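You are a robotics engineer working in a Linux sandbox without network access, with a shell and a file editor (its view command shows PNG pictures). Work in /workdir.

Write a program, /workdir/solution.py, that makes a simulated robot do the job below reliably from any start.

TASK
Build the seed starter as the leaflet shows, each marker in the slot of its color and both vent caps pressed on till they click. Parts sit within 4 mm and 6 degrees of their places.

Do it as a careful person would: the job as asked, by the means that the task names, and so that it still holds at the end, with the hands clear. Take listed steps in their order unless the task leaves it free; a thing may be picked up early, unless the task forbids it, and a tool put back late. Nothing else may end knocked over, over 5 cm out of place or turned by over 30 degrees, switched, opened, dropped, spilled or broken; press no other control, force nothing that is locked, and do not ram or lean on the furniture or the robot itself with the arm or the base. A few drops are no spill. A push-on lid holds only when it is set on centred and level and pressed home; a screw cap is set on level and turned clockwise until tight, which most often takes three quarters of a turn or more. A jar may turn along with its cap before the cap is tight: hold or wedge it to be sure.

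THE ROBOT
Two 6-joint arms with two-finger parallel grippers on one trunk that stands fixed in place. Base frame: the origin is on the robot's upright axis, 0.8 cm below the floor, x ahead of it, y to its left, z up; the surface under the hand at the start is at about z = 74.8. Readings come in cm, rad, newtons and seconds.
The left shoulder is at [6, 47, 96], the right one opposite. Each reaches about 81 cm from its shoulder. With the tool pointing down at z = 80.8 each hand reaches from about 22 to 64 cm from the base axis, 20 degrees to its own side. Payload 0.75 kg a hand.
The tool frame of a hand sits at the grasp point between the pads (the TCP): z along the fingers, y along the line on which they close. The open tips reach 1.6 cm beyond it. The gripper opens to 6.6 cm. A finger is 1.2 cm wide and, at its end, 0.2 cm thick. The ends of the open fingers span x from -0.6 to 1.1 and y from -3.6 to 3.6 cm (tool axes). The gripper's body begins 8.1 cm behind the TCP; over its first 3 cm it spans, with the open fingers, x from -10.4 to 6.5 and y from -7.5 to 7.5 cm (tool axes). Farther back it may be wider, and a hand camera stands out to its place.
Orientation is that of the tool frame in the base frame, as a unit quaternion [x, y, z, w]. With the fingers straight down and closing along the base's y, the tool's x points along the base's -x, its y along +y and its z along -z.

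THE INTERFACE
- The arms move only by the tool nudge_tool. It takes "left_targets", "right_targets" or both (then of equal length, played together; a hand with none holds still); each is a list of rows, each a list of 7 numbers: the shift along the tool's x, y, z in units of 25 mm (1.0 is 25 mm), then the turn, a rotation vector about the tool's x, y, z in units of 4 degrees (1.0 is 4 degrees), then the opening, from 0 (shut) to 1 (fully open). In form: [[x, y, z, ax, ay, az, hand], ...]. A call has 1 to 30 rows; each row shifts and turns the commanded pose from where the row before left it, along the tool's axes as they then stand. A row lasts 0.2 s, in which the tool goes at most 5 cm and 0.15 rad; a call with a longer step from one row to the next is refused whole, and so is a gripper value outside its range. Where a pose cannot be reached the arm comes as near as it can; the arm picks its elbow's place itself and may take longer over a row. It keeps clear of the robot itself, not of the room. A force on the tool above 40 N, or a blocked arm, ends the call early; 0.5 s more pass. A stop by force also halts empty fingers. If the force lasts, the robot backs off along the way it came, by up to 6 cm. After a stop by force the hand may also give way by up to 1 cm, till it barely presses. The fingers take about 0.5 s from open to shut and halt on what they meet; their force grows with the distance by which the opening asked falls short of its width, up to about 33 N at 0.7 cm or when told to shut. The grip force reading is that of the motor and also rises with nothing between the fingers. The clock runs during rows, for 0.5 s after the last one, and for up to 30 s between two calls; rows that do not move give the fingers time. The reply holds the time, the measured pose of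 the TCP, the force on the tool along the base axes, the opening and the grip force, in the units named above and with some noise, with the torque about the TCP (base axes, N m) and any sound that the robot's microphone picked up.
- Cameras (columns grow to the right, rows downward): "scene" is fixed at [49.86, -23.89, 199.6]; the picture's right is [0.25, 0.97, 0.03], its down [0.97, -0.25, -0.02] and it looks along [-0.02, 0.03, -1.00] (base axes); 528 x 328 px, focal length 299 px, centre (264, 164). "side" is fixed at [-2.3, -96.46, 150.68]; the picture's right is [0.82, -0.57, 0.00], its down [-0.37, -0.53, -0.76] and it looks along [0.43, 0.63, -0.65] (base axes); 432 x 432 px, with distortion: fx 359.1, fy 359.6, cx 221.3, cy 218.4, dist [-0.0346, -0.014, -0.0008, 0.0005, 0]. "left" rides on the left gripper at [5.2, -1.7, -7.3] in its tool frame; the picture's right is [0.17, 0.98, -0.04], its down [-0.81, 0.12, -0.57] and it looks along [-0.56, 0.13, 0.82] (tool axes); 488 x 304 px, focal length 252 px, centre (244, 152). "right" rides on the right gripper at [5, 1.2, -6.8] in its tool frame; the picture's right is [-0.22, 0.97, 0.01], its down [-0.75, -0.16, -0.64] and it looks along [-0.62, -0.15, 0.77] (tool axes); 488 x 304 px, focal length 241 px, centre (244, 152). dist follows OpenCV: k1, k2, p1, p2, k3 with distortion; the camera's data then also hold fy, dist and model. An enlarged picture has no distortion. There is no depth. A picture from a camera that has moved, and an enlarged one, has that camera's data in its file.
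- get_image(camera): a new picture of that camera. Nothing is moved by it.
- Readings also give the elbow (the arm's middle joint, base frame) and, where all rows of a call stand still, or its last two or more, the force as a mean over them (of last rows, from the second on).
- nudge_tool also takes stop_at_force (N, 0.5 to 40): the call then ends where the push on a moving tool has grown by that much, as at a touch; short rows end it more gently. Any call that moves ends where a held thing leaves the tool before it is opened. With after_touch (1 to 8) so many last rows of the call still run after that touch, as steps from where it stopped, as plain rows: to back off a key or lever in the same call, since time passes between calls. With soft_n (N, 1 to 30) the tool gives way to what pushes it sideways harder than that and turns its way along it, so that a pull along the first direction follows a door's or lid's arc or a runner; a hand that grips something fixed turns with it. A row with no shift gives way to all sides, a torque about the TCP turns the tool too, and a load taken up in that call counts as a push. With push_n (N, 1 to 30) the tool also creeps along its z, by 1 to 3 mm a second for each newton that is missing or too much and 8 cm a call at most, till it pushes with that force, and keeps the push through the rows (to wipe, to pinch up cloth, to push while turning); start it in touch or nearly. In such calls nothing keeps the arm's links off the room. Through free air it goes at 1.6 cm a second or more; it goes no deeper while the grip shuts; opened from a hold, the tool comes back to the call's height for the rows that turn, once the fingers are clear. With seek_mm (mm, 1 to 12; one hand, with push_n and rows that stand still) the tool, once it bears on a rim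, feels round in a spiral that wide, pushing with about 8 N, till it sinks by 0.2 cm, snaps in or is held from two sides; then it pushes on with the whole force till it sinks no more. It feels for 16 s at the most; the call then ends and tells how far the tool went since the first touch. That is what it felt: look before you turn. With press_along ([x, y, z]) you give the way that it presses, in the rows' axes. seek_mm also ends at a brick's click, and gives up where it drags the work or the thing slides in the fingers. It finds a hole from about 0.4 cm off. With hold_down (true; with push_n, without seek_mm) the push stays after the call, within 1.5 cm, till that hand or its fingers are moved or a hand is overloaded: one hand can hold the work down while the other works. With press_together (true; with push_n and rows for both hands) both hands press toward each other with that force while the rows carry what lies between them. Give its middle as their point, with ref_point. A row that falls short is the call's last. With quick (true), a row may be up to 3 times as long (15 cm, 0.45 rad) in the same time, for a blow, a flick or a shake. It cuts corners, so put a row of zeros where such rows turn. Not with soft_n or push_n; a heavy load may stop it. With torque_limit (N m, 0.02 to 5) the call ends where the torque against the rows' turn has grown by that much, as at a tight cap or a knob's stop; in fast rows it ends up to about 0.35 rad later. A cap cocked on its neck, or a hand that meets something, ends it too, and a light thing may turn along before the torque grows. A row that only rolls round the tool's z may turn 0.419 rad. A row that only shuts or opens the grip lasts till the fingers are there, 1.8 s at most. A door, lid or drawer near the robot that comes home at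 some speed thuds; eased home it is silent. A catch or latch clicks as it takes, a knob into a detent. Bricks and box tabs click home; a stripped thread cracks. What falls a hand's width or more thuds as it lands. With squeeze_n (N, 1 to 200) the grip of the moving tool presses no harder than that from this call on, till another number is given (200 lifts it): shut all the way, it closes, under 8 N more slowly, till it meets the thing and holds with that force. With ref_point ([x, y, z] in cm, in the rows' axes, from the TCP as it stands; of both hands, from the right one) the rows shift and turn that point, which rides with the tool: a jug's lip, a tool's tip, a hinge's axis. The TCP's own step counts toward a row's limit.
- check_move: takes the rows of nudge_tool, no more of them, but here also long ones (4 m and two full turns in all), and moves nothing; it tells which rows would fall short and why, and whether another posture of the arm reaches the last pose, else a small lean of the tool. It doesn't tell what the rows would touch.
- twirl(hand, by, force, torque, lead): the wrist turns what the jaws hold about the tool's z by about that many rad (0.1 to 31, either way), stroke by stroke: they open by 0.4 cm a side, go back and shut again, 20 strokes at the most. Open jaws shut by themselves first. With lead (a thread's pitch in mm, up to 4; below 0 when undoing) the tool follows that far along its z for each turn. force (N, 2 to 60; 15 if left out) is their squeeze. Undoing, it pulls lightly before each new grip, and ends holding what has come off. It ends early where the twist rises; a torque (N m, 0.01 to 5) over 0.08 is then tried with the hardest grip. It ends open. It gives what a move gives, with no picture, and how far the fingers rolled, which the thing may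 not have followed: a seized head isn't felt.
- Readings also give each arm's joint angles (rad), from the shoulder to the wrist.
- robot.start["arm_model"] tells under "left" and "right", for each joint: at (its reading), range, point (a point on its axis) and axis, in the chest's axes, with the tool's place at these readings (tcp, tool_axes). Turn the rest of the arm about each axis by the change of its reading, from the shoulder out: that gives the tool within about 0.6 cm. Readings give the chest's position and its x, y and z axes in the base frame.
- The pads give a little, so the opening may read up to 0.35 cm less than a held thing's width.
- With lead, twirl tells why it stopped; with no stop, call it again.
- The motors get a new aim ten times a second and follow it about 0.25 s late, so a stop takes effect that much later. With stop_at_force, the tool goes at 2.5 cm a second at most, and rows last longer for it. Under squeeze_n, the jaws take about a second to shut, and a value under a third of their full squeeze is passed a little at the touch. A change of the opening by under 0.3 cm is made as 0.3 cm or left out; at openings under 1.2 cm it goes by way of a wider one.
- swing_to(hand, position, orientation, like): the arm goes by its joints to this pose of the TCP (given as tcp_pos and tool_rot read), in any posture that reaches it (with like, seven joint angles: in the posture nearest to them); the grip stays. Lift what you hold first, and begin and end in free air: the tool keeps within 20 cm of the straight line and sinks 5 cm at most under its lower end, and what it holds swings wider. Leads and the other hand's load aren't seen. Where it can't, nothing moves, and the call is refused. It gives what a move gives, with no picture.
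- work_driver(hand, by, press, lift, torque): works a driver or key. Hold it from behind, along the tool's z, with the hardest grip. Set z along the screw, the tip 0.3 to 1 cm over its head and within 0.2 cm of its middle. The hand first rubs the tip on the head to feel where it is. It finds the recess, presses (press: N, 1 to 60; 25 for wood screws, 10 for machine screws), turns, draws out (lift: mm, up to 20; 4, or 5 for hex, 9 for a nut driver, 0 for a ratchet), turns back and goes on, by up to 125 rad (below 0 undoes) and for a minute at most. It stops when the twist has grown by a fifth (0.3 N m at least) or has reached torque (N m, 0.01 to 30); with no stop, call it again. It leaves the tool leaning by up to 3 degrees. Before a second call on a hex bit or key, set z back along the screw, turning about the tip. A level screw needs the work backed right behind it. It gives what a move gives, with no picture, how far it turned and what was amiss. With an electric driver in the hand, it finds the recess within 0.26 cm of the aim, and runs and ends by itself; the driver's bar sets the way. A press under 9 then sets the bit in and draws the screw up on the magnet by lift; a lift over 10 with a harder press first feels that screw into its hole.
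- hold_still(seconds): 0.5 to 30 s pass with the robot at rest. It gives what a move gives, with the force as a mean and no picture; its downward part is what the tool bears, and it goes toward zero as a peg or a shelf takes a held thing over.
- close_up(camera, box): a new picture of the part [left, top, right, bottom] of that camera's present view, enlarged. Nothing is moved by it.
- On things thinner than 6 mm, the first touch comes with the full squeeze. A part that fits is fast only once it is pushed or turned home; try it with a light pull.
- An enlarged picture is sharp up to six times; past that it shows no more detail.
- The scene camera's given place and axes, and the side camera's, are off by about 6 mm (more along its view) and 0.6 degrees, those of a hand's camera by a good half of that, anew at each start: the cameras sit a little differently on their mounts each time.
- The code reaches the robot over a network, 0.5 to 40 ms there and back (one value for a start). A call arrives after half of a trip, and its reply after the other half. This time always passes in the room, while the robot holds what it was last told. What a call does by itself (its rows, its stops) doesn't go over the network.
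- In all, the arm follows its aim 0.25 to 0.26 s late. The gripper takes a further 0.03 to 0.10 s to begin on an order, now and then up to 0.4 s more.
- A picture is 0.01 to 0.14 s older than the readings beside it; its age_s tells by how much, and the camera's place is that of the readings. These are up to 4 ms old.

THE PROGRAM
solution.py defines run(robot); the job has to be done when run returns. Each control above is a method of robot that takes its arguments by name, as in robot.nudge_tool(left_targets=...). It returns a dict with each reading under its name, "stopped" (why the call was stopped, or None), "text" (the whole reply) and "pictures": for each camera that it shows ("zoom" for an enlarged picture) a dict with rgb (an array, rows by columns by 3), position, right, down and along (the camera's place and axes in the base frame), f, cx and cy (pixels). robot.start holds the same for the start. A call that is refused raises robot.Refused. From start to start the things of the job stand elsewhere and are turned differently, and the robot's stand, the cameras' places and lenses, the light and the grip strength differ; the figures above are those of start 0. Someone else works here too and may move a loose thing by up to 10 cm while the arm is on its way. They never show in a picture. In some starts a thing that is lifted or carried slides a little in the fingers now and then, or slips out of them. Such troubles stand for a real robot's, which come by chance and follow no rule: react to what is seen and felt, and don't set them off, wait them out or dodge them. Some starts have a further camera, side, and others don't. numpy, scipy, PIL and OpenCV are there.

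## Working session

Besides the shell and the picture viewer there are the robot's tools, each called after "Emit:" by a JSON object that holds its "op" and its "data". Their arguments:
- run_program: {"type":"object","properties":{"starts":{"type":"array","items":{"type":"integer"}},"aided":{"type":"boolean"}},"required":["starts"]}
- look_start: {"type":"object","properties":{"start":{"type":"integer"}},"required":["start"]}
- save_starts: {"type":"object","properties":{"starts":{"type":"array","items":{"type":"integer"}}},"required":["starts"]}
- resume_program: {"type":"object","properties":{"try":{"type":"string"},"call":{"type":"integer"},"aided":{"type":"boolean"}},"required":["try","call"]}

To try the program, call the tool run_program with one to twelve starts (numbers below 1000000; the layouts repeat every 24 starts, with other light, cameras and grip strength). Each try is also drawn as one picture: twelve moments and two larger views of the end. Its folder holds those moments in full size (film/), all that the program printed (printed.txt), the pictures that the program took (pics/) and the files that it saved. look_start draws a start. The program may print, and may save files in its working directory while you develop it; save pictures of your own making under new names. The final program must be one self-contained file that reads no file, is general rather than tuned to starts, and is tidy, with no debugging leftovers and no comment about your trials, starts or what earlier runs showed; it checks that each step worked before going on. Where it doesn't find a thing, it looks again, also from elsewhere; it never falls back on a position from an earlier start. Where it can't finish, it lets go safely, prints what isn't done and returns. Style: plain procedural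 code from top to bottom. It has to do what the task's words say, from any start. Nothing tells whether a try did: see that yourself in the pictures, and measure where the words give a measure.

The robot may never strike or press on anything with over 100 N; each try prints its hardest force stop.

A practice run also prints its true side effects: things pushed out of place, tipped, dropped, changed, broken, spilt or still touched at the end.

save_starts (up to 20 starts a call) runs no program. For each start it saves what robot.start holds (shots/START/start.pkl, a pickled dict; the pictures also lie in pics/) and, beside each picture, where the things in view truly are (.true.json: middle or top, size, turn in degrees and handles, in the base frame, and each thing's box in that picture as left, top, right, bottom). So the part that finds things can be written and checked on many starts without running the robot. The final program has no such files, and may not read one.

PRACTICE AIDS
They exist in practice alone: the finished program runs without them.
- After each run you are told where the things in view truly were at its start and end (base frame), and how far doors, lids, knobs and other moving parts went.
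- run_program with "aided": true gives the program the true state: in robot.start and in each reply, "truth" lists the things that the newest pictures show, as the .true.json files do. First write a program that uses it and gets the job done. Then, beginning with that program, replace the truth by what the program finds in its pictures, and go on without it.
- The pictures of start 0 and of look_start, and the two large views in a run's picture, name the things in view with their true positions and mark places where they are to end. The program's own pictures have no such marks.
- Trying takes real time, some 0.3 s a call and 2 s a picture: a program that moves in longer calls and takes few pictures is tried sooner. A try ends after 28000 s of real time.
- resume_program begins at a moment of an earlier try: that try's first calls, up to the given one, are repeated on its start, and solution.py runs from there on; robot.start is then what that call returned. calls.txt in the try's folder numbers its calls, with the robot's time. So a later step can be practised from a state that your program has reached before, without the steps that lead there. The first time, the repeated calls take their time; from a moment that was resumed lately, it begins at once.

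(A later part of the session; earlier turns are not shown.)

```bash
cd /workdir && ls && ls src dev runs && wc -l src/* dev/*.py && cat src/a_motion.py
```

```text
dev
mont.py
pics
runs
shots
solution.py
src
start0
dev:
M.pkl
V.pkl
an1.py
an10.py
an2.py
an3.py
an4.py
an5.py
an6.py
an7.py
an8.py
an9.py
base0.py
cal_005_start0.pkl
cal_005_start3.pkl
cal_005_start7.pkl
dims.py
exp2.py
exp3.py
exp4.py
exp5.py
exp6.py
exp_cal.py
fit0.py
kin0.py
m_finger.py
m_parts.py
mos.py
s1.py
s2.py
tr.py
vis0.py

runs:
003_start0
004_start0
005_start0
005_start3
005_start7
007_start0
007_start7
008_start0
009_start0
009_start3
009_start7
010_start24
010_start25
010_start26
010_start27
010_start28
010_start29
010_start30
010_start31
010_start32
010_start33
010_start34
010_start35
011_start36
011_start37
011_start38
011_start39
011_start40
011_start41
011_start42
011_start43
011_start44
011_start45
011_start46
011_start47
012_start0
013_start0
014_start0
014_start3

src:
a_motion.py
b_shapes.py
c_vision.py
z_log.py
  149 src/a_motion.py
   38 src/b_shapes.py
  174 src/c_vision.py
   28 src/z_log.py
   39 dev/an1.py
   16 dev/an10.py
   48 dev/an2.py
   27 dev/an3.py
   15 dev/an4.py
   15 dev/an5.py
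   29 dev/an6.py
    9 dev/an7.py
    8 dev/an8.py
   11 dev/an9.py
   42 dev/base0.py
   50 dev/dims.py
   30 dev/exp2.py
   22 dev/exp3.py
   43 dev/exp4.py
   29 dev/exp5.py
   12 dev/exp6.py
   84 dev/exp_cal.py
   45 dev/fit0.py
   29 dev/kin0.py
   22 dev/m_finger.py
   47 dev/m_parts.py
   18 dev/mos.py
   16 dev/s1.py
   15 dev/s2.py
    7 dev/tr.py
   23 dev/vis0.py
 1140 total
import itertools

import cv2
import numpy as np
from scipy.optimize import least_squares
from scipy.spatial.transform import Rotation

# ---------------------------------------------------------------- poses (4 x 4, cm and rad)

UP = np.array([0.0, 0.0, 1.0])


def unit(v):
    v = np.asarray(v, float)
    return v / (np.linalg.norm(v, axis=-1, keepdims=True) + 1e-12)


def wrap(angle, period=2 * np.pi):
    return (angle + period / 2) % period - period / 2


def pose(shift=(0, 0, 0), turn=(0, 0, 0)):
    T = np.eye(4)
    T[:3, :3] = cv2.Rodrigues(np.array(turn, float))[0]
    T[:3, 3] = shift
    return T


def flat(x, y, z, yaw=0.0):
    return pose((x, y, z), (0, 0, yaw))


def inv(T):
    out = np.eye(4)
    out[:3, :3] = T[:3, :3].T
    out[:3, 3] = -T[:3, :3].T @ T[:3, 3]
    return out


def carry(T, points):
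    return np.asarray(points, float) @ T[:3, :3].T + T[:3, 3]


def turn_of(T):
    return Rotation.from_matrix(T[:3, :3]).as_rotvec()


def yaw_of(T):
    """Heading of a pose, taken from its y axis, which stays level when a hand leans."""
    return np.arctan2(-T[0, 1], T[1, 1])


def raised(T, height):
    return pose((0, 0, height)) @ T


def hand_pose(point, yaw, lean=0.0):
    """Tool pose with level jaws; the fingers point down and, by lean, toward the heading yaw."""
    return flat(*point, yaw) @ pose(turn=(0, np.pi - lean, 0))


# ---------------------------------------------------------------- arms

JOINTS = [0, 1, 3, 4, 5, 6]


def make_arm(robot, side):
    start = robot.start
    model = start["arm_model"][side]
    point = np.array(model["point"])[JOINTS]
    upper = point[2] - point[1]
    azimuth = model["at"][0] * model["axis"][0][2]
    outward = np.array([np.cos(azimuth), np.sin(azimuth), 0])
    arm = {
        "robot": robot, "side": side, "sign": round(model["axis"][0][2]),
        "shoulder": point[1] + start["chest position"],
        "links": (np.linalg.norm(upper), np.linalg.norm(point[4] - point[2]), np.linalg.norm(model["tcp"] - point[4])),
        "crook": np.arctan2(upper @ outward, upper[2]) - model["at"][1],
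        "range": np.array(model["range"])[JOINTS],
        "opening": 6.6, "in_step": False,
        "play": np.array([[-6, -25, -5, -4, -3, -5], [4, 2, 10, 4, 2, 6]]) / 1000,
    }
    take_readings(arm, start)
    arm["command"] = arm["read"]
    return arm


def forward(arm, q):
    upper, fore, hand = arm["links"]
    sign = arm["sign"]
    a, b = q[1] + arm["crook"], q[1] + q[2]
    wrist = (upper * np.sin(a) + fore * np.sin(b), 0, upper * np.cos(a) + fore * np.cos(b))
    return (flat(*arm["shoulder"], sign * q[0]) @ pose(wrist, (0, b, 0)) @ flat(0, 0, 0, sign * q[3])
            @ pose(turn=(0, q[4], 0)) @ flat(0, 0, hand, sign * q[5]))


def inverse(arm, T):
    """Joint angles for a tool pose, elbow up; out of reach, the elbow comes out beyond its range."""
    upper, fore, hand = arm["links"]
    sign = arm["sign"]
    wrist = T[:3, 3] - hand * T[:3, 2] - arm["shoulder"]
    azimuth = np.arctan2(wrist[1], wrist[0])
    bend = np.arccos(np.clip((wrist @ wrist - upper ** 2 - fore ** 2) / (2 * upper * fore), -1, 1))
    a = np.arctan2(np.hypot(*wrist[:2]), wrist[2]) - np.arctan2(fore * np.sin(bend), upper + fore * np.cos(bend))
    M = (flat(0, 0, 0, azimuth) @ pose(turn=(0, a + bend, 0)))[:3, :3].T @ T[:3, :3]
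    return np.array([sign * azimuth, a - arm["crook"], bend + arm["crook"], sign * np.arctan2(M[1, 2], M[0, 2]),
                     np.arccos(np.clip(M[2, 2], -1, 1)), sign * np.arctan2(M[2, 1], -M[2, 0])])


def take_readings(arm, reply):
    side = arm["side"]
    arm["read"] = pose(reply[side + "_tcp_pos"], Rotation.from_quat(reply[side + "_tool_rot"]).as_rotvec())
    arm["q"] = inverse(arm, arm["read"])
    arm["width"] = reply[side + "_width"]
    arm["force"] = np.array(reply.get(side + "_mean force", reply[side + "_force"]))


def send(arm, poses, **options):
    """Command a run of poses, one to a row. Returns the last reply; arm["in_step"] tells if all rows ran."""
    rows, last = [], arm["command"]
    for T in poses:
        step = inv(last) @ T
        rows.append([*map(float, step[:3, 3] / 2.5), *map(float, np.degrees(turn_of(step)) / 4), arm["opening"] / 6.6])
        last = T
    for first in range(0, len(rows), 30):
        reply = arm["robot"].nudge_tool(**{arm["side"] + "_targets": rows[first:first + 30]}, **options)
        take_readings(arm, reply)
        if reply["stopped"] or "out of reach" in reply["text"]:
            arm["command"], arm["in_step"] = arm["read"], False
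            return reply
    arm["command"] = last
    return reply


def swing(arm, T):
    reply = arm["robot"].swing_to(hand=arm["side"], position=T[:3, 3].tolist(),
                                  orientation=Rotation.from_matrix(T[:3, :3]).as_quat().tolist(),
                                  like=np.insert(inverse(arm, T), 2, 0.0).tolist())
    take_readings(arm, reply)
    arm["command"], arm["in_step"] = T, True
    return reply


def joint_path(arm, goal, step=3.0, least=1):
    qa, qb = inverse(arm, arm["command"]), inverse(arm, goal)
    fine = [forward(arm, qa + (qb - qa) * t) for t in np.linspace(0, 1, 11)]
    count = max(max(np.linalg.norm((inv(A) @ B)[:3, 3]) / step, np.linalg.norm(turn_of(inv(A) @ B)) / 0.13) for A, B in zip(fine, fine[1:]))
    count = max(least, int(np.ceil(count * 10)))
    return [forward(arm, qa + (qb - qa) * (k + 1) / count) for k in range(count)]
```

```bash
cd /workdir && cat src/b_shapes.py src/c_vision.py src/z_log.py
```

```text
# ---------------------------------------------------------------- shapes, as convex pieces

TONES = {
    "pale": ((240, 245, 255), 0.0), "white": ((255, 255, 255), 1.0), "dark": ((0, 0, 0), 1.0),
    "bright": ((900, 850, 600), 1.0), "green": ((0, 110, 45), 0.0), "clay": ((200, 55, 25), 0.2),
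    "red": ((200, 0, 5), 0.0), "yellow": ((225, 210, 0), 0.0), "lime": ((30, 190, 15), 0.0),
    "orange": ((250, 110, 0), 0.0), "pink": ((255, 130, 220), 0.0), "blue": ((20, 90, 240), 0.0),
}
SHARP_EDGE = 0.06


def twist(T):
    return np.r_[T[:3, 3], turn_of(T)]


def piece(corners, tone, rank=1, facing=None, through=0):
    """A piece hides edges of no higher rank (rank 0 hides none); with facing, only seen from that side.

    With through, the piece is one mouth of a hole and shows only inside the piece that many places on.
    """
    return {"corners": np.asarray(corners, float), "tone": tone, "rank": rank, "facing": facing, "through": through}


def lathe(profile, x=0.0, y=0.0):
    angles = np.linspace(0, 2 * np.pi, 36, endpoint=False)
    return np.array([(x + r * np.cos(a), y + r * np.sin(a), z) for r, z in profile for a in angles])


def block(half_x, half_y, heights, x=0.0, y=0.0, rounding=0.0):
    corners = []
    for sx, sy, z in itertools.product((1, -1), (1, -1), heights):
        for a in np.linspace(0, np.pi / 2, 4 if rounding else 1):
            corners.append((x + sx * (half_x - rounding + rounding * np.cos(a)), y + sy * (half_y - rounding + rounding * np.sin(a)), z))
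        corners += [(x + sx * u, y + sy * half_y, z) for u in np.arange(1.5, half_x - 2, 3)]
        corners += [(x + sx * half_x, y + sy * v, z) for v in np.arange(1.5, half_y - 2, 3)]
    return np.array(corners)


# ---------------------------------------------------------------- fitting shapes to pictures

def make_picture(data):
    u, _, vt = np.linalg.svd(np.column_stack([data["right"], data["down"], data["along"]]))
    place = pose(data["position"])
    place[:3, :3] = u @ vt
    rgb = np.asarray(data["rgb"], np.float32)
    return {"rgb": rgb, "hue": colour_space(cv2.GaussianBlur(rgb, (0, 0), 0.7)), "tones": {}, "screens": [],
            "f": data["f"], "centre": np.array([data["cx"], data["cy"]]) - 0.5, "read": place, "place": place}


def colour_space(rgb):
    """Red against green, yellow against blue, and a little lightness, all in logarithms."""
    return np.log(np.asarray(rgb, np.float32) + 12) @ np.float32([[1, 0.4, 0.15], [-1, 0.4, 0.15], [0, -0.8, 0.15]])


def likeness(picture, tone):
    if tone not in picture["tones"]:
        colour, weight = TONES[tone]
        picture["tones"][tone] = -np.linalg.norm((picture["hue"] - colour_space(colour)) * np.float32([1, 1, weight]), axis=-1)
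    return picture["tones"][tone]


def project(picture, points):
    seen = carry(inv(picture["place"]), points)
    return picture["centre"] + picture["f"] * seen[..., :2] / np.maximum(seen[..., 2:], 0.3)


def ray_hit(picture, pixels, height):
    rays = np.insert((np.asarray(pixels, float) - picture["centre"]) / picture["f"], 2, 1, axis=-1) @ picture["place"][:3, :3].T
    return picture["place"][:3, 3] + rays * (height - picture["place"][2, 3]) / rays[..., 2:]


def sample(image, pixels):
    pixels = pixels.astype(np.float32)
    return cv2.remap(image, pixels[..., 0], pixels[..., 1], cv2.INTER_LINEAR, borderMode=cv2.BORDER_REPLICATE)


def within(picture, pixels, margin=3):
    return ((pixels > margin) & (pixels < np.array(picture["rgb"].shape[1::-1]) - 1 - margin)).all(-1)


def silhouette(picture, T, corners):
    """Outline of a convex piece: its corners in order, their pixels, and the outward normals of its sides."""
    corners = corners[carry(inv(picture["place"]) @ T, corners)[:, 2] > 0.8]
    if len(corners) < 3:
        return None
    pixels = project(picture, carry(T, corners))
    order = cv2.convexHull(pixels.astype(np.float32), returnPoints=False)[:, 0]
    sides = np.roll(pixels[order], -1, 0) - pixels[order]
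    return corners[order], pixels[order], unit(sides[:, ::-1] * [1, -1])


def outside(outline, pixels):
    return (pixels @ outline[2].T - (outline[1] * outline[2]).sum(1)).max(-1)


def hide(picture, shape, T):
    """Note that this shape stands in front of whatever else is sought in the picture."""
    picture["screens"] += filter(None, (silhouette(picture, T, part["corners"]) for part in shape))


def trace(picture, shape, T, spacing=5.0):
    """Points along the visible edges of a shape: place in the shape, pixel, outward normal, index of the piece."""
    outlines = [silhouette(picture, T, part["corners"]) for part in shape]
    eye = carry(inv(T), picture["place"][:3, 3])
    found = [(np.zeros((0, 3)), np.zeros((0, 2)), np.zeros((0, 2)), np.zeros(0, int))]
    for index, (part, outline) in enumerate(zip(shape, outlines)):
        if outline is None or part["tone"] is None:
            continue
        corners, pixels, normals = outline
        run = np.r_[0, np.cumsum(np.linalg.norm(np.roll(pixels, -1, 0) - pixels, axis=1))]
        count = int(np.clip(run[-1] / spacing, 10, 400))
        at = np.interp((np.arange(count) + 0.5) / count * run[-1], run, np.arange(len(run)))
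        side = np.minimum(at.astype(int), len(corners) - 1)
        points = corners[side] + (np.roll(corners, -1, 0) - corners)[side] * (at - side)[:, None]
        pixels = project(picture, carry(T, points))
        keep = within(picture, pixels)
        if not keep.any():
            continue
        for other, cover in zip(shape, outlines):
            if other is not part and cover is not None and other["rank"] >= max(part["rank"], 1):
                if other["facing"] is None or (eye - other["corners"][0]) @ other["facing"] > 0:
                    keep &= outside(cover, pixels) > 0.7
        if part["through"] and outlines[index + part["through"]] is not None:
            keep &= outside(outlines[index + part["through"]], pixels) < 0.2
        for screen in picture["screens"]:
            keep &= outside(screen, pixels) > picture["f"] / 100
        found.append((points[keep], pixels[keep], normals[side][keep], np.full(keep.sum(), index)))
    return [np.concatenate(column) for column in zip(*found)]


def find_edges(picture, shape, pixels, normals, pieces, reach):
    """How far out along each normal the piece's tone ends, and how sharply."""
    steps = np.arange(-reach - 2.5, reach + 2.6, 0.5)
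    lines = pixels[:, None] + steps[:, None] * normals[:, None]
    tones = np.array([part["tone"] for part in shape])[pieces]
    profile = np.zeros(lines.shape[:2], np.float32)
    for tone in set(tones):
        profile[tones == tone] = sample(likeness(picture, tone), lines[tones == tone])
    fall = profile[:, 2:-8] - profile[:, 8:-2]
    best = np.argmax(np.sqrt(np.maximum(fall, 0)) * np.exp(-0.4 * (steps[5:-5] / reach) ** 2), axis=1)
    rows, near = np.arange(len(best)), best[:, None] + np.arange(11)
    colours = sample(picture["rgb"], lines[rows[:, None], near])
    change = (np.diff(colours, axis=1) * unit(colours[:, 8] - colours[:, 2])[:, None]).sum(-1).clip(1e-3) ** 2
    return (change * (steps[near[:, :-1]] + 0.25)).sum(1) / change.sum(1), fall[rows, best]


def fit(pictures, shape, T, slack, reaches=(6, 3, 2), guess=None):
    """Pull a shape's edges onto the pictures. slack: how far it may be from guess, along and about its own axes."""
    guess = T if guess is None else guess
    prior = np.diag(np.array(slack, float) ** -2)
    result = {"pose": T, "share": 0.0, "count": 0, "weight": np.zeros((6, 6))}
    for reach in reaches:
        slopes, gaps, widths, falls = [], [], [], []
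        for picture in pictures:
            points, pixels, normals, pieces = trace(picture, shape, T)
            if len(points):
                view = inv(picture["place"]) @ T
                seen = carry(view, points)
                zoom = picture["f"] / seen[:, 2]
                gap, fall = find_edges(picture, shape, pixels, normals, pieces, round(reach * max(1, np.median(zoom) / 35)))
                push = np.c_[normals, -(normals * seen[:, :2]).sum(1) / seen[:, 2]] * zoom[:, None] @ view[:3, :3]
                slopes.append(np.c_[push, np.cross(points, push)])
                gaps.append(gap), widths.append(0.4 + 0.012 * zoom), falls.append(fall)
        if sum(map(len, gaps)) < 8:
            return dict(result, share=0.0, count=0)
        slopes, gaps, widths, falls = map(np.concatenate, (slopes, gaps, widths, falls))
        sharp = np.clip(falls / SHARP_EDGE - 0.5, 0, 1)
        step = np.zeros(6)
        for loose in (reach, reach / 2, reach / 3, reach / 4):
            miss = (gaps - slopes @ step) / widths
            trust = sharp / (1 + (miss / max(1.0, loose)) ** 2) ** 1.5 / widths ** 2
            trust *= min(0.5, 40 / (sharp.sum() + 1))
            weight = slopes.T @ (slopes * trust[:, None])
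            step = np.linalg.solve(weight + prior, slopes.T @ (trust * gaps) + prior @ twist(inv(T) @ guess))
        T = T @ pose(step[:3], step[3:])
        matched = (abs(miss) < 2) & (falls > SHARP_EDGE)
        result = {"pose": T, "share": matched.mean(), "count": matched.sum(), "weight": weight}
    return result


def search(picture, shape, T, radius, turns=(0.0,), axis=2):
    """Coarse search: slide the shape by up to radius across one of its axes and try some turns about that axis."""
    view = inv(picture["place"]) @ T
    points = trace(picture, shape, T, 12)[0]
    middle = points.mean(0) if len(points) else shape[0]["corners"].mean(0)
    zoom = picture["f"] / np.linalg.norm(carry(view, middle))
    count = int(np.clip(radius * zoom / 1.5, 2, 14))
    blur = max(1.0, 0.6 * radius * zoom / count)
    grid = np.mgrid[-count:count + 1, -count:count + 1].reshape(2, -1).T / count
    grid = grid[(grid ** 2).sum(1) < 1.1]
    shifts = np.insert(grid * radius, axis, 0, axis=1) @ T[:3, :3].T
    slopes = {}
    for tone in {part["tone"] for part in shape} - {None}:
        soft = cv2.GaussianBlur(likeness(picture, tone), (0, 0), blur)
        slopes[tone] = np.dstack(np.gradient(soft)[::-1]) * np.float32(-2.5 * blur)
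    best, best_score = T, 0.0
    for turn in turns:
        turned = T @ pose(middle, turn * np.eye(3)[axis]) @ pose(-middle)
        points, _, normals, pieces = trace(picture, shape, turned, 12)
        if len(points) < 6:
            continue
        pixels = project(picture, carry(turned, points)[:, None] + shifts)
        tones = np.array([part["tone"] for part in shape])[pieces]
        fall = np.zeros(pixels.shape[:2])
        for tone in set(tones):
            fall[tones == tone] = (sample(slopes[tone], pixels[tones == tone]) * normals[tones == tone, None]).sum(-1)
        score = (fall / (abs(fall) + 0.15) * within(picture, pixels)).mean(0) * (1 - 0.15 * (grid ** 2).sum(1))
        if score.max() > best_score:
            best, best_score = pose(shifts[score.argmax()]) @ turned, score.max()
    return best




import pickle as _pickle, time as _time, traceback as _tb
class _Logged:
    def __init__(s, robot):
        s.r = robot; s.start = robot.start; s.Refused = robot.Refused; s.log = []; s.notes = []
    def __getattr__(s, name):
        def f(**kw):
            t = _time.time()
            try: r = getattr(s.r, name)(**kw)
            except s.Refused as e:
                s.log.append(dict(name=name, kw=kw, refused=str(e))); raise
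            rec = {k: v for k, v in r.items() if k != 'pictures'}
            rec['pictures'] = {c: {a: b for a, b in p.items() if a != 'rgb'} for c, p in r.get('pictures', {}).items()}
            s.log.append(dict(name=name, kw=kw, r=rec, dt=_time.time() - t))
            return r
        return f
    def note(s, *a):
        s.notes.append((len(s.log),) + a)
_run = run
def run(robot):
    L = _Logged(robot)
    try: _run(L)
    except Exception:
        print(_tb.format_exc()[-1200:])
    finally:
        st = dict(robot.start); st['pictures'] = {c: dict(p) for c, p in st['pictures'].items()}
        _pickle.dump(dict(log=L.log, notes=L.notes, start=st), open('log.pkl', 'wb'))
```

```bash
cd /workdir && cat dev/m_parts.py dev/m_finger.py dev/dims.py dev/s1.py dev/tr.py dev/exp3.py
```

```text
from dims import *
S=1.027;Z=74.8
def fingers(w=6.6):
    return [piece([(x,s*(w/2+y),1.6) for x in(-.12,.87) for y in(0,.18)]+[(x,s*(w/2+y),-4.0) for x in(-2.35,1.86) for y in(.65,3)],'dark') for s in(1,-1)]
st=pickle.load(open('/workdir/shots/0/start.pkl','rb'));FT={}
for h in('left','right'):
    pic=make_picture(st['pictures'][h]);T=pose(st[h+'_tcp_pos'],Rotation.from_quat(st[h+'_tool_rot']).as_rotvec());pic['place']=inv(T)@pic['place']
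    r=max((fit([pic],fingers(),search(pic,fingers(),pose((0,0,z)),1.0),(.4,.4,.4,.006,.006,.006),(6,4,3,2),guess=np.eye(4)) for z in(-.6,0,.6)),key=lambda r:r['count']);FT[h]=inv(pic['place'])@r['pose']
def pics(h,*ns):
    out=[P(n) for n in ns]
    for p in out: hide(p,fingers(),p['place']@FT[h])
    return out
def view(h,ns,shape,T,rad=3,turns=(0,)):
    ps=pics(h,*ns)
    r=max((fit(ps[:1],shape,search(ps[0],shape,raised(T,z),rad,turns),(2,2,1,.04,.04,.1),(6,4,3)) for z in(-1,0,1)),key=lambda r:r['count'])
    return [ps,r['pose']]
ims=[]
def show(build,g,views):
    for v in views: ims.append(draw(v[0][-1],[(scaled(build(g),S),v[1])]))
def leg(g): return [piece(lathe([(g['r']-g['c'],0),(g['r'],g['c']),(g['r'],g['h']-g['c']),(g['r']-g['c'],g['h'])]),'pale'),piece(lathe([(g['p'],g['h']-.3),(g['p'],g['ph']),(g['t'],5.2)]),'pale')]
def cap(g): return [piece(lathe([(g['r'],0),(g['r'],g['h']-g['c']),(g['t'],g['h'])]),'pale'),piece(lathe([(g['t'],g['h'])]),'white',2)]
def pot(g): return [piece(lathe([(g['b'],0),(g['m'],g['h'])]),'clay'),piece(lathe([(g['c'],g['h']),(2.5,6.2)]),'clay')]
def marker(g): return [piece(block(g['s'],.15,[.8,g['h']+.2]),'blue'),piece(block(1.5,.15,[g['h'],5.6]),'blue')]
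def dome(g): return [piece(block(g['hx'],g['hy'],[8,8+g['hh']],rounding=.3),'green')]+[p for x in(-g['x'],g['x']) for p in(piece(lathe([(g['r'],8),(g['r'],8+g['rh'])],x),'green'),piece(lathe([(g['ri'],8)],x),'pale',2,through=1),piece(lathe([(g['ri'],8+g['rh'])],x),'pale',2,through=-1))]
def deck(g):
    out=[piece(block(g['fx'],g['fy'],[g['t'],2.6]),None,3)]
    for x,(y,cols) in itertools.product((0,1,2),((1,('red','yellow','lime')),(-1,('orange','pink','blue')))):
        X=(x-1)*g['px'];Y=y*g['sy']
        out+=[piece(lathe([(g['r'],0)],X,y*g['py']),'bright',0,through=1),piece(lathe([(g['r'],g['t'])],X,y*g['py']),'bright',0,through=-1),
              piece(block(g['a'],g['b'],[g['t']],X,Y),cols[x]),piece(block(g['ox'],g['oy'],[g['t'],g['sh']],X,Y,.08),cols[x]),piece(block(g['ix'],g['iy'],[g['sh']],X,Y),'dark',2)]
    out.append(piece(block(g['A'],g['B'],[0,g['rim']]),'dark',0))
    return out
if __name__=='__main__':
    g=dict(r=.675,c=.04,h=4.,p=.38,ph=4.6,t=.12);V=[view('right',(9,10),scaled(leg(g),S),flat(49.6,-38.1,Z)),view('right',(39,40),scaled(leg(g),S),flat(20.7,-38.3,Z))]
    g=refine(leg,g,list(g),V,S,(2,2,1,.02,.02,.01));show(leg,g,V)
    g=dict(r=1.6,c=.25,h=1.4,t=1.35);V=[view('right',n,scaled(cap(g),S),flat(38.8,-33.9,Z),4) for n in((15,16),(21,22))]
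    g=refine(cap,g,['c','h','t'],V,S,(2,2,1,.02,.02,.01));show(cap,g,V);print([v[1][:3,3] for v in V])
    g=dict(b=1.75,m=2.25,h=5.,c=2.5);V=[view('left',n,scaled(pot(g),S),flat(43.5,18.4,Z)) for n in((76,77),(84,85))]
    g=refine(pot,g,list(g),V,S,(2,2,1,.02,.02,.01));show(pot,g,V)
    g=dict(s=.6,h=3.4);V=[view('right',n,scaled(marker(g),S),flat(27.5,-43.3,Z+.8,-np.pi/2)) for n in((27,28),(33,34))]
    g=refine(marker,g,list(g),V,S,(2,2,1,.05,.05,.1));show(marker,g,V)
    g=dict(hx=2.2,hy=.7,hh=2.2,x=6.7,r=1.15,ri=.8,rh=.9);V=[view('right',n,scaled(dome(g),S),flat(49.4,-56.4,Z,1.88),4,(-.1,-.05,0,.05,.1)) for n in((45,46),(51,52),(56,57),(62,63))]
    g=refine(dome,g,[k for k in g if k!='x'],V,S,(2,2,1,.05,.05,.1));show(dome,g,V);print([v[1][:3,3] for v in V])
    g=dict(fx=2.5,fy=.4,t=.4,px=6.8,py=3.6,sy=7.2,r=2.37,a=2.3,b=.7,ox=1.05,oy=.55,sh=1.7,ix=.75,iy=.25,A=12.5,B=9,rim=.9)
    V=[view('left',n,scaled(deck(g),S),flat(66.4,16.3,Z,np.radians(-112)),3,(-.1,-.05,0,.05,.1)) for n in((90,91),(96,97,98),(103,104,105),(111,112,113),(118,119,120))]
    g=refine(deck,g,[k for k in g if k not in('px','fx','fy')],V,S,rounds=(5,4,3,2));show(deck,g,V);ims.append(draw(V[0][0][0],[(scaled(deck(g),S),V[0][1])]))
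    mont(ims,'/workdir/pics/a.png',4)
from dims import *
def build(g,w=6.6):
    out=[]
    for s in(1,-1):
        c=[(x,s*(w/2+y),1.6) for x in(g['xa'],g['xb']) for y in(g['y0'],g['y0']+g['t0'])]
        c+=[(x,s*(w/2+y),-3.0) for x in(g['Xa'],g['Xb']) for y in(g['y1'],g['t1'])]
        out.append(piece(c,'dark'))
    return out
g=dict(xa=-.23,xb=.77,y0=0,t0=.25,Xa=-2.2,Xb=1.6,y1=.6,t1=2.5)
views=[];sh=[];SL=(.4,.4,.4,.006,.006,.006)
for s in list(range(24))+[24,25,48,49,1010,500003]:
    st=pickle.load(open(f'/workdir/shots/{s}/start.pkl','rb'))
    for h in('left','right'):
        pic=make_picture(st['pictures'][h]);T=pose(st[h+'_tcp_pos'],Rotation.from_quat(st[h+'_tool_rot']).as_rotvec())
        pic['place']=inv(T)@pic['place'];pic['screens'].append(silhouette(pic,np.eye(4),block(8,12,[-2.5,-2.6],x=-4.8)*[1,1,1])) if 0 else 0
        r=max((fit([pic],build(g),search(pic,build(g),pose((0,0,z)),1.0),SL,(6,4,3,2),guess=np.eye(4)) for z in(-.6,0,.6)),key=lambda r:r['count'])
        sh.append(r['share'])
        views.append([[pic],r['pose']])
g=refine(build,g,['y0','xa','xb','t0','Xa','Xb','y1','t1'],views,1,np.array(SL)/2,(4,3,2,2,2),anchor=np.eye(4),sig=1)
tw=np.array([twist(v[1]) for v in views]);print(tw.mean(0),tw.std(0))
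print(np.array([twist(inv(v[0][0]['place'])@inv(v[1])@v[0][0]['place']) for v in views]).std(0))
mont([draw(v[0][0],[(build(g),v[1])]) for v in views[:6]],'/workdir/pics/a.png',3)
import sys,glob,json,pickle;sys.path[:0]=['/workdir/dev','/workdir']
exec(''.join(open('/workdir/src/'+f).read() for f in('a_motion.py','b_shapes.py','c_vision.py')))
from PIL import Image
from mont import mont
np.set_printoptions(precision=3,suppress=True,linewidth=170)
def loadpic(f):
    d=json.load(open(f[:-3]+'json'));d['rgb']=np.array(Image.open(f).convert('RGB'));return make_picture(d)
def scaled(shape,s): return [dict(p,corners=p['corners']*s) for p in shape]
def draw(pic,items,k=1):
    im=cv2.resize(pic['rgb'].astype(np.uint8),None,fx=k,fy=k,interpolation=cv2.INTER_CUBIC)
    for shape,T in items:
        for p in trace(pic,shape,T,4/k)[1]:
            u,v=((p+.5)*k-.5).round().astype(int);im[v,u]=(255,0,255)
    return im
def refine(build,g,free,views,s,slack=(2,2,2,.1,.1,.1),rounds=(8,5,3,2),sig=.3,anchor=None):
    """views: list of [pictures, T, scale?]"""
    g=dict(g);g0=np.array([g[k] for k in free])
    for reach in rounds:
        obs=[]
        for v in views:
            sv=v[2] if len(v)>2 else s
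            shape=scaled(build(g),sv);r=fit(v[0],shape,v[1],slack,(reach,),guess=anchor);v[1]=r['pose'];o=[]
            for pic in v[0]:
                P,px,n,pc=trace(pic,shape,v[1])
                if not len(P):continue
                gap,fall=find_edges(pic,shape,px,n,pc,reach+1);ok=fall>.07;e=px+gap[:,None]*n
                o+=[(pic,i,e[ok&(pc==i)]) for i in set(pc[ok])]
            obs.append(o)
        def res(v,o,gg,d):
            shape=scaled(build(gg),v[2] if len(v)>2 else s) if not isinstance(gg,list) else gg
            return np.concatenate([outside(silhouette(pic,v[1]@pose(d[:3],d[3:]),shape[i]['corners']),e) for pic,i,e in o])
        Js=[]
        for v,o in zip(views,obs):
            sh=scaled(build(g),v[2] if len(v)>2 else s)
            r0=res(v,o,sh,np.zeros(6))
            Js.append((r0,np.array([(res(v,o,dict(g,**{k:g[k]+.003}),np.zeros(6))-r0)/.003 for k in free]).T,np.array([(res(v,o,sh,1e-3*e)-r0)/1e-3 for e in np.eye(6)]).T))
        n=len(free);N=n+6*len(views);x=np.zeros(N)
        for it in range(6):
            A=np.diag(np.r_[np.full(n,sig**-2),np.tile(np.array(slack,float)**-2,len(views))]);b=np.zeros(N);b[:n]=(g0-[g[k] for k in free])/sig**2;allr=[]
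            if anchor is not None:b[n:]=np.concatenate([twist(inv(v[1])@anchor)/np.array(slack)**2 for v in views])
            for j,(r0,Jg,Jp) in enumerate(Js):
                ix=np.r_[:n,n+6*j:n+6*j+6];J=np.c_[Jg,Jp];r=r0+J@x[ix];w=1/(1+(r/max(.6,reach/2))**2);allr.append(r)
                A[np.ix_(ix,ix)]+=J.T@(J*w[:,None]);b[ix]-=J.T@(w*r0)
            x=np.linalg.solve(A,b)
        for k,d in zip(free,x):g[k]+=d
        for j,v in enumerate(views):v[1]=v[1]@pose(x[n+6*j:][:3],x[n+6*j:][3:6])
    sd=np.sqrt(np.diag(np.linalg.inv(A)))
    print(' '.join('%s=%.3f(%.0f)'%(k,g[k],1000*e) for k,e in zip(free,sd)),'| med',np.round([np.median(abs(r)) for r in allr],2)[:12])
    return g
def P(n,run='012_start0'): return loadpic(glob.glob(f'/workdir/runs/{run}/pics/{n:03d}_*.png')[0])
from dims import *
from tr import truth
def stitch(tiles,table=74.3):
    place=pose(tiles[0]['read'][:3,3]);place[:3,:3]=[[0,1,0],[1,0,0],[0,0,-1]]
    rows,cols=np.mgrid[12:90:.1,-85:65:.1].astype(np.float32)
    rgb=np.zeros(rows.shape+(3,),np.float32)
    ground=np.dstack([rows,cols,np.full_like(rows,table)])
    for t in tiles:
        px=project(t,ground);m=within(t,px,0);rgb[m]=sample(t['rgb'],px)[m]
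    return dict(rgb=rgb.astype(np.uint8),position=place[:3,3],right=place[:3,0],down=place[:3,1],along=place[:3,2],f=10*(place[2,3]-table),cx=.5+10*(place[1,3]+85),cy=.5+10*(place[0,3]-12))
if __name__=='__main__':
    M={}
    for s in range(24,48):
        d=glob.glob(f'/workdir/runs/01[01]_start{s}')[0]
        M[s]=stitch([loadpic(f) for f in [sorted(glob.glob(d+'/pics/*scene.png'))[-1]]+sorted(glob.glob(d+'/pics/*zoom.png'))])
    pickle.dump(M,open('/workdir/dev/M.pkl','wb'))
import json,glob
def truth(s):
    seen={}
    for f in sorted(glob.glob(f'/workdir/shots/{s}/pics/*.true.json')):
        for t in json.load(open(f))['things']:
            t.pop('box',None); seen[json.dumps(t)]=t
    return list(seen.values())

def proj(c,P):
    d=np.array(P,float)-c['position']; z=d@np.array(c['along'])
    return np.stack([c['cx']+c['f']*(d@np.array(c['right']))/z,c['cy']+c['f']*(d@np.array(c['down']))/z],-1)
def run(robot):
    arms={s:make_arm(robot,s) for s in('left','right')}
    for s,a in arms.items():
        sg=1 if s=='left' else -1
        swing(a,hand_pose((6,22*sg,102),-sg*np.pi/2))
    c=robot.get_image(camera='scene')['pictures']['scene']
    H,W=c['rgb'].shape[:2]
    k=10/(c['f']/(c['position'][2]-75))
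    X,Y=np.meshgrid(np.arange(14,80,2.),np.arange(-84,60,2.))
    uv=proj(c,np.c_[X.ravel(),Y.ravel(),np.full(X.size,75)])
    uv=uv[(uv>0).all(1)&(uv<[W,H]).all(1)]
    lo=uv.min(0);size=np.array([W,H])/k
    cells=np.unique(((uv-lo)//(size*.98)).astype(int),axis=0)
    for cell in cells:
        a=np.minimum(lo+cell*size*.98,[W,H]-size)
        robot.close_up(camera='scene',box=[*map(float,a),*map(float,a+size)])
    if 'side' in robot.start['pictures']: robot.get_image(camera='side')
    print(len(cells),W,H,round(k,1))
```

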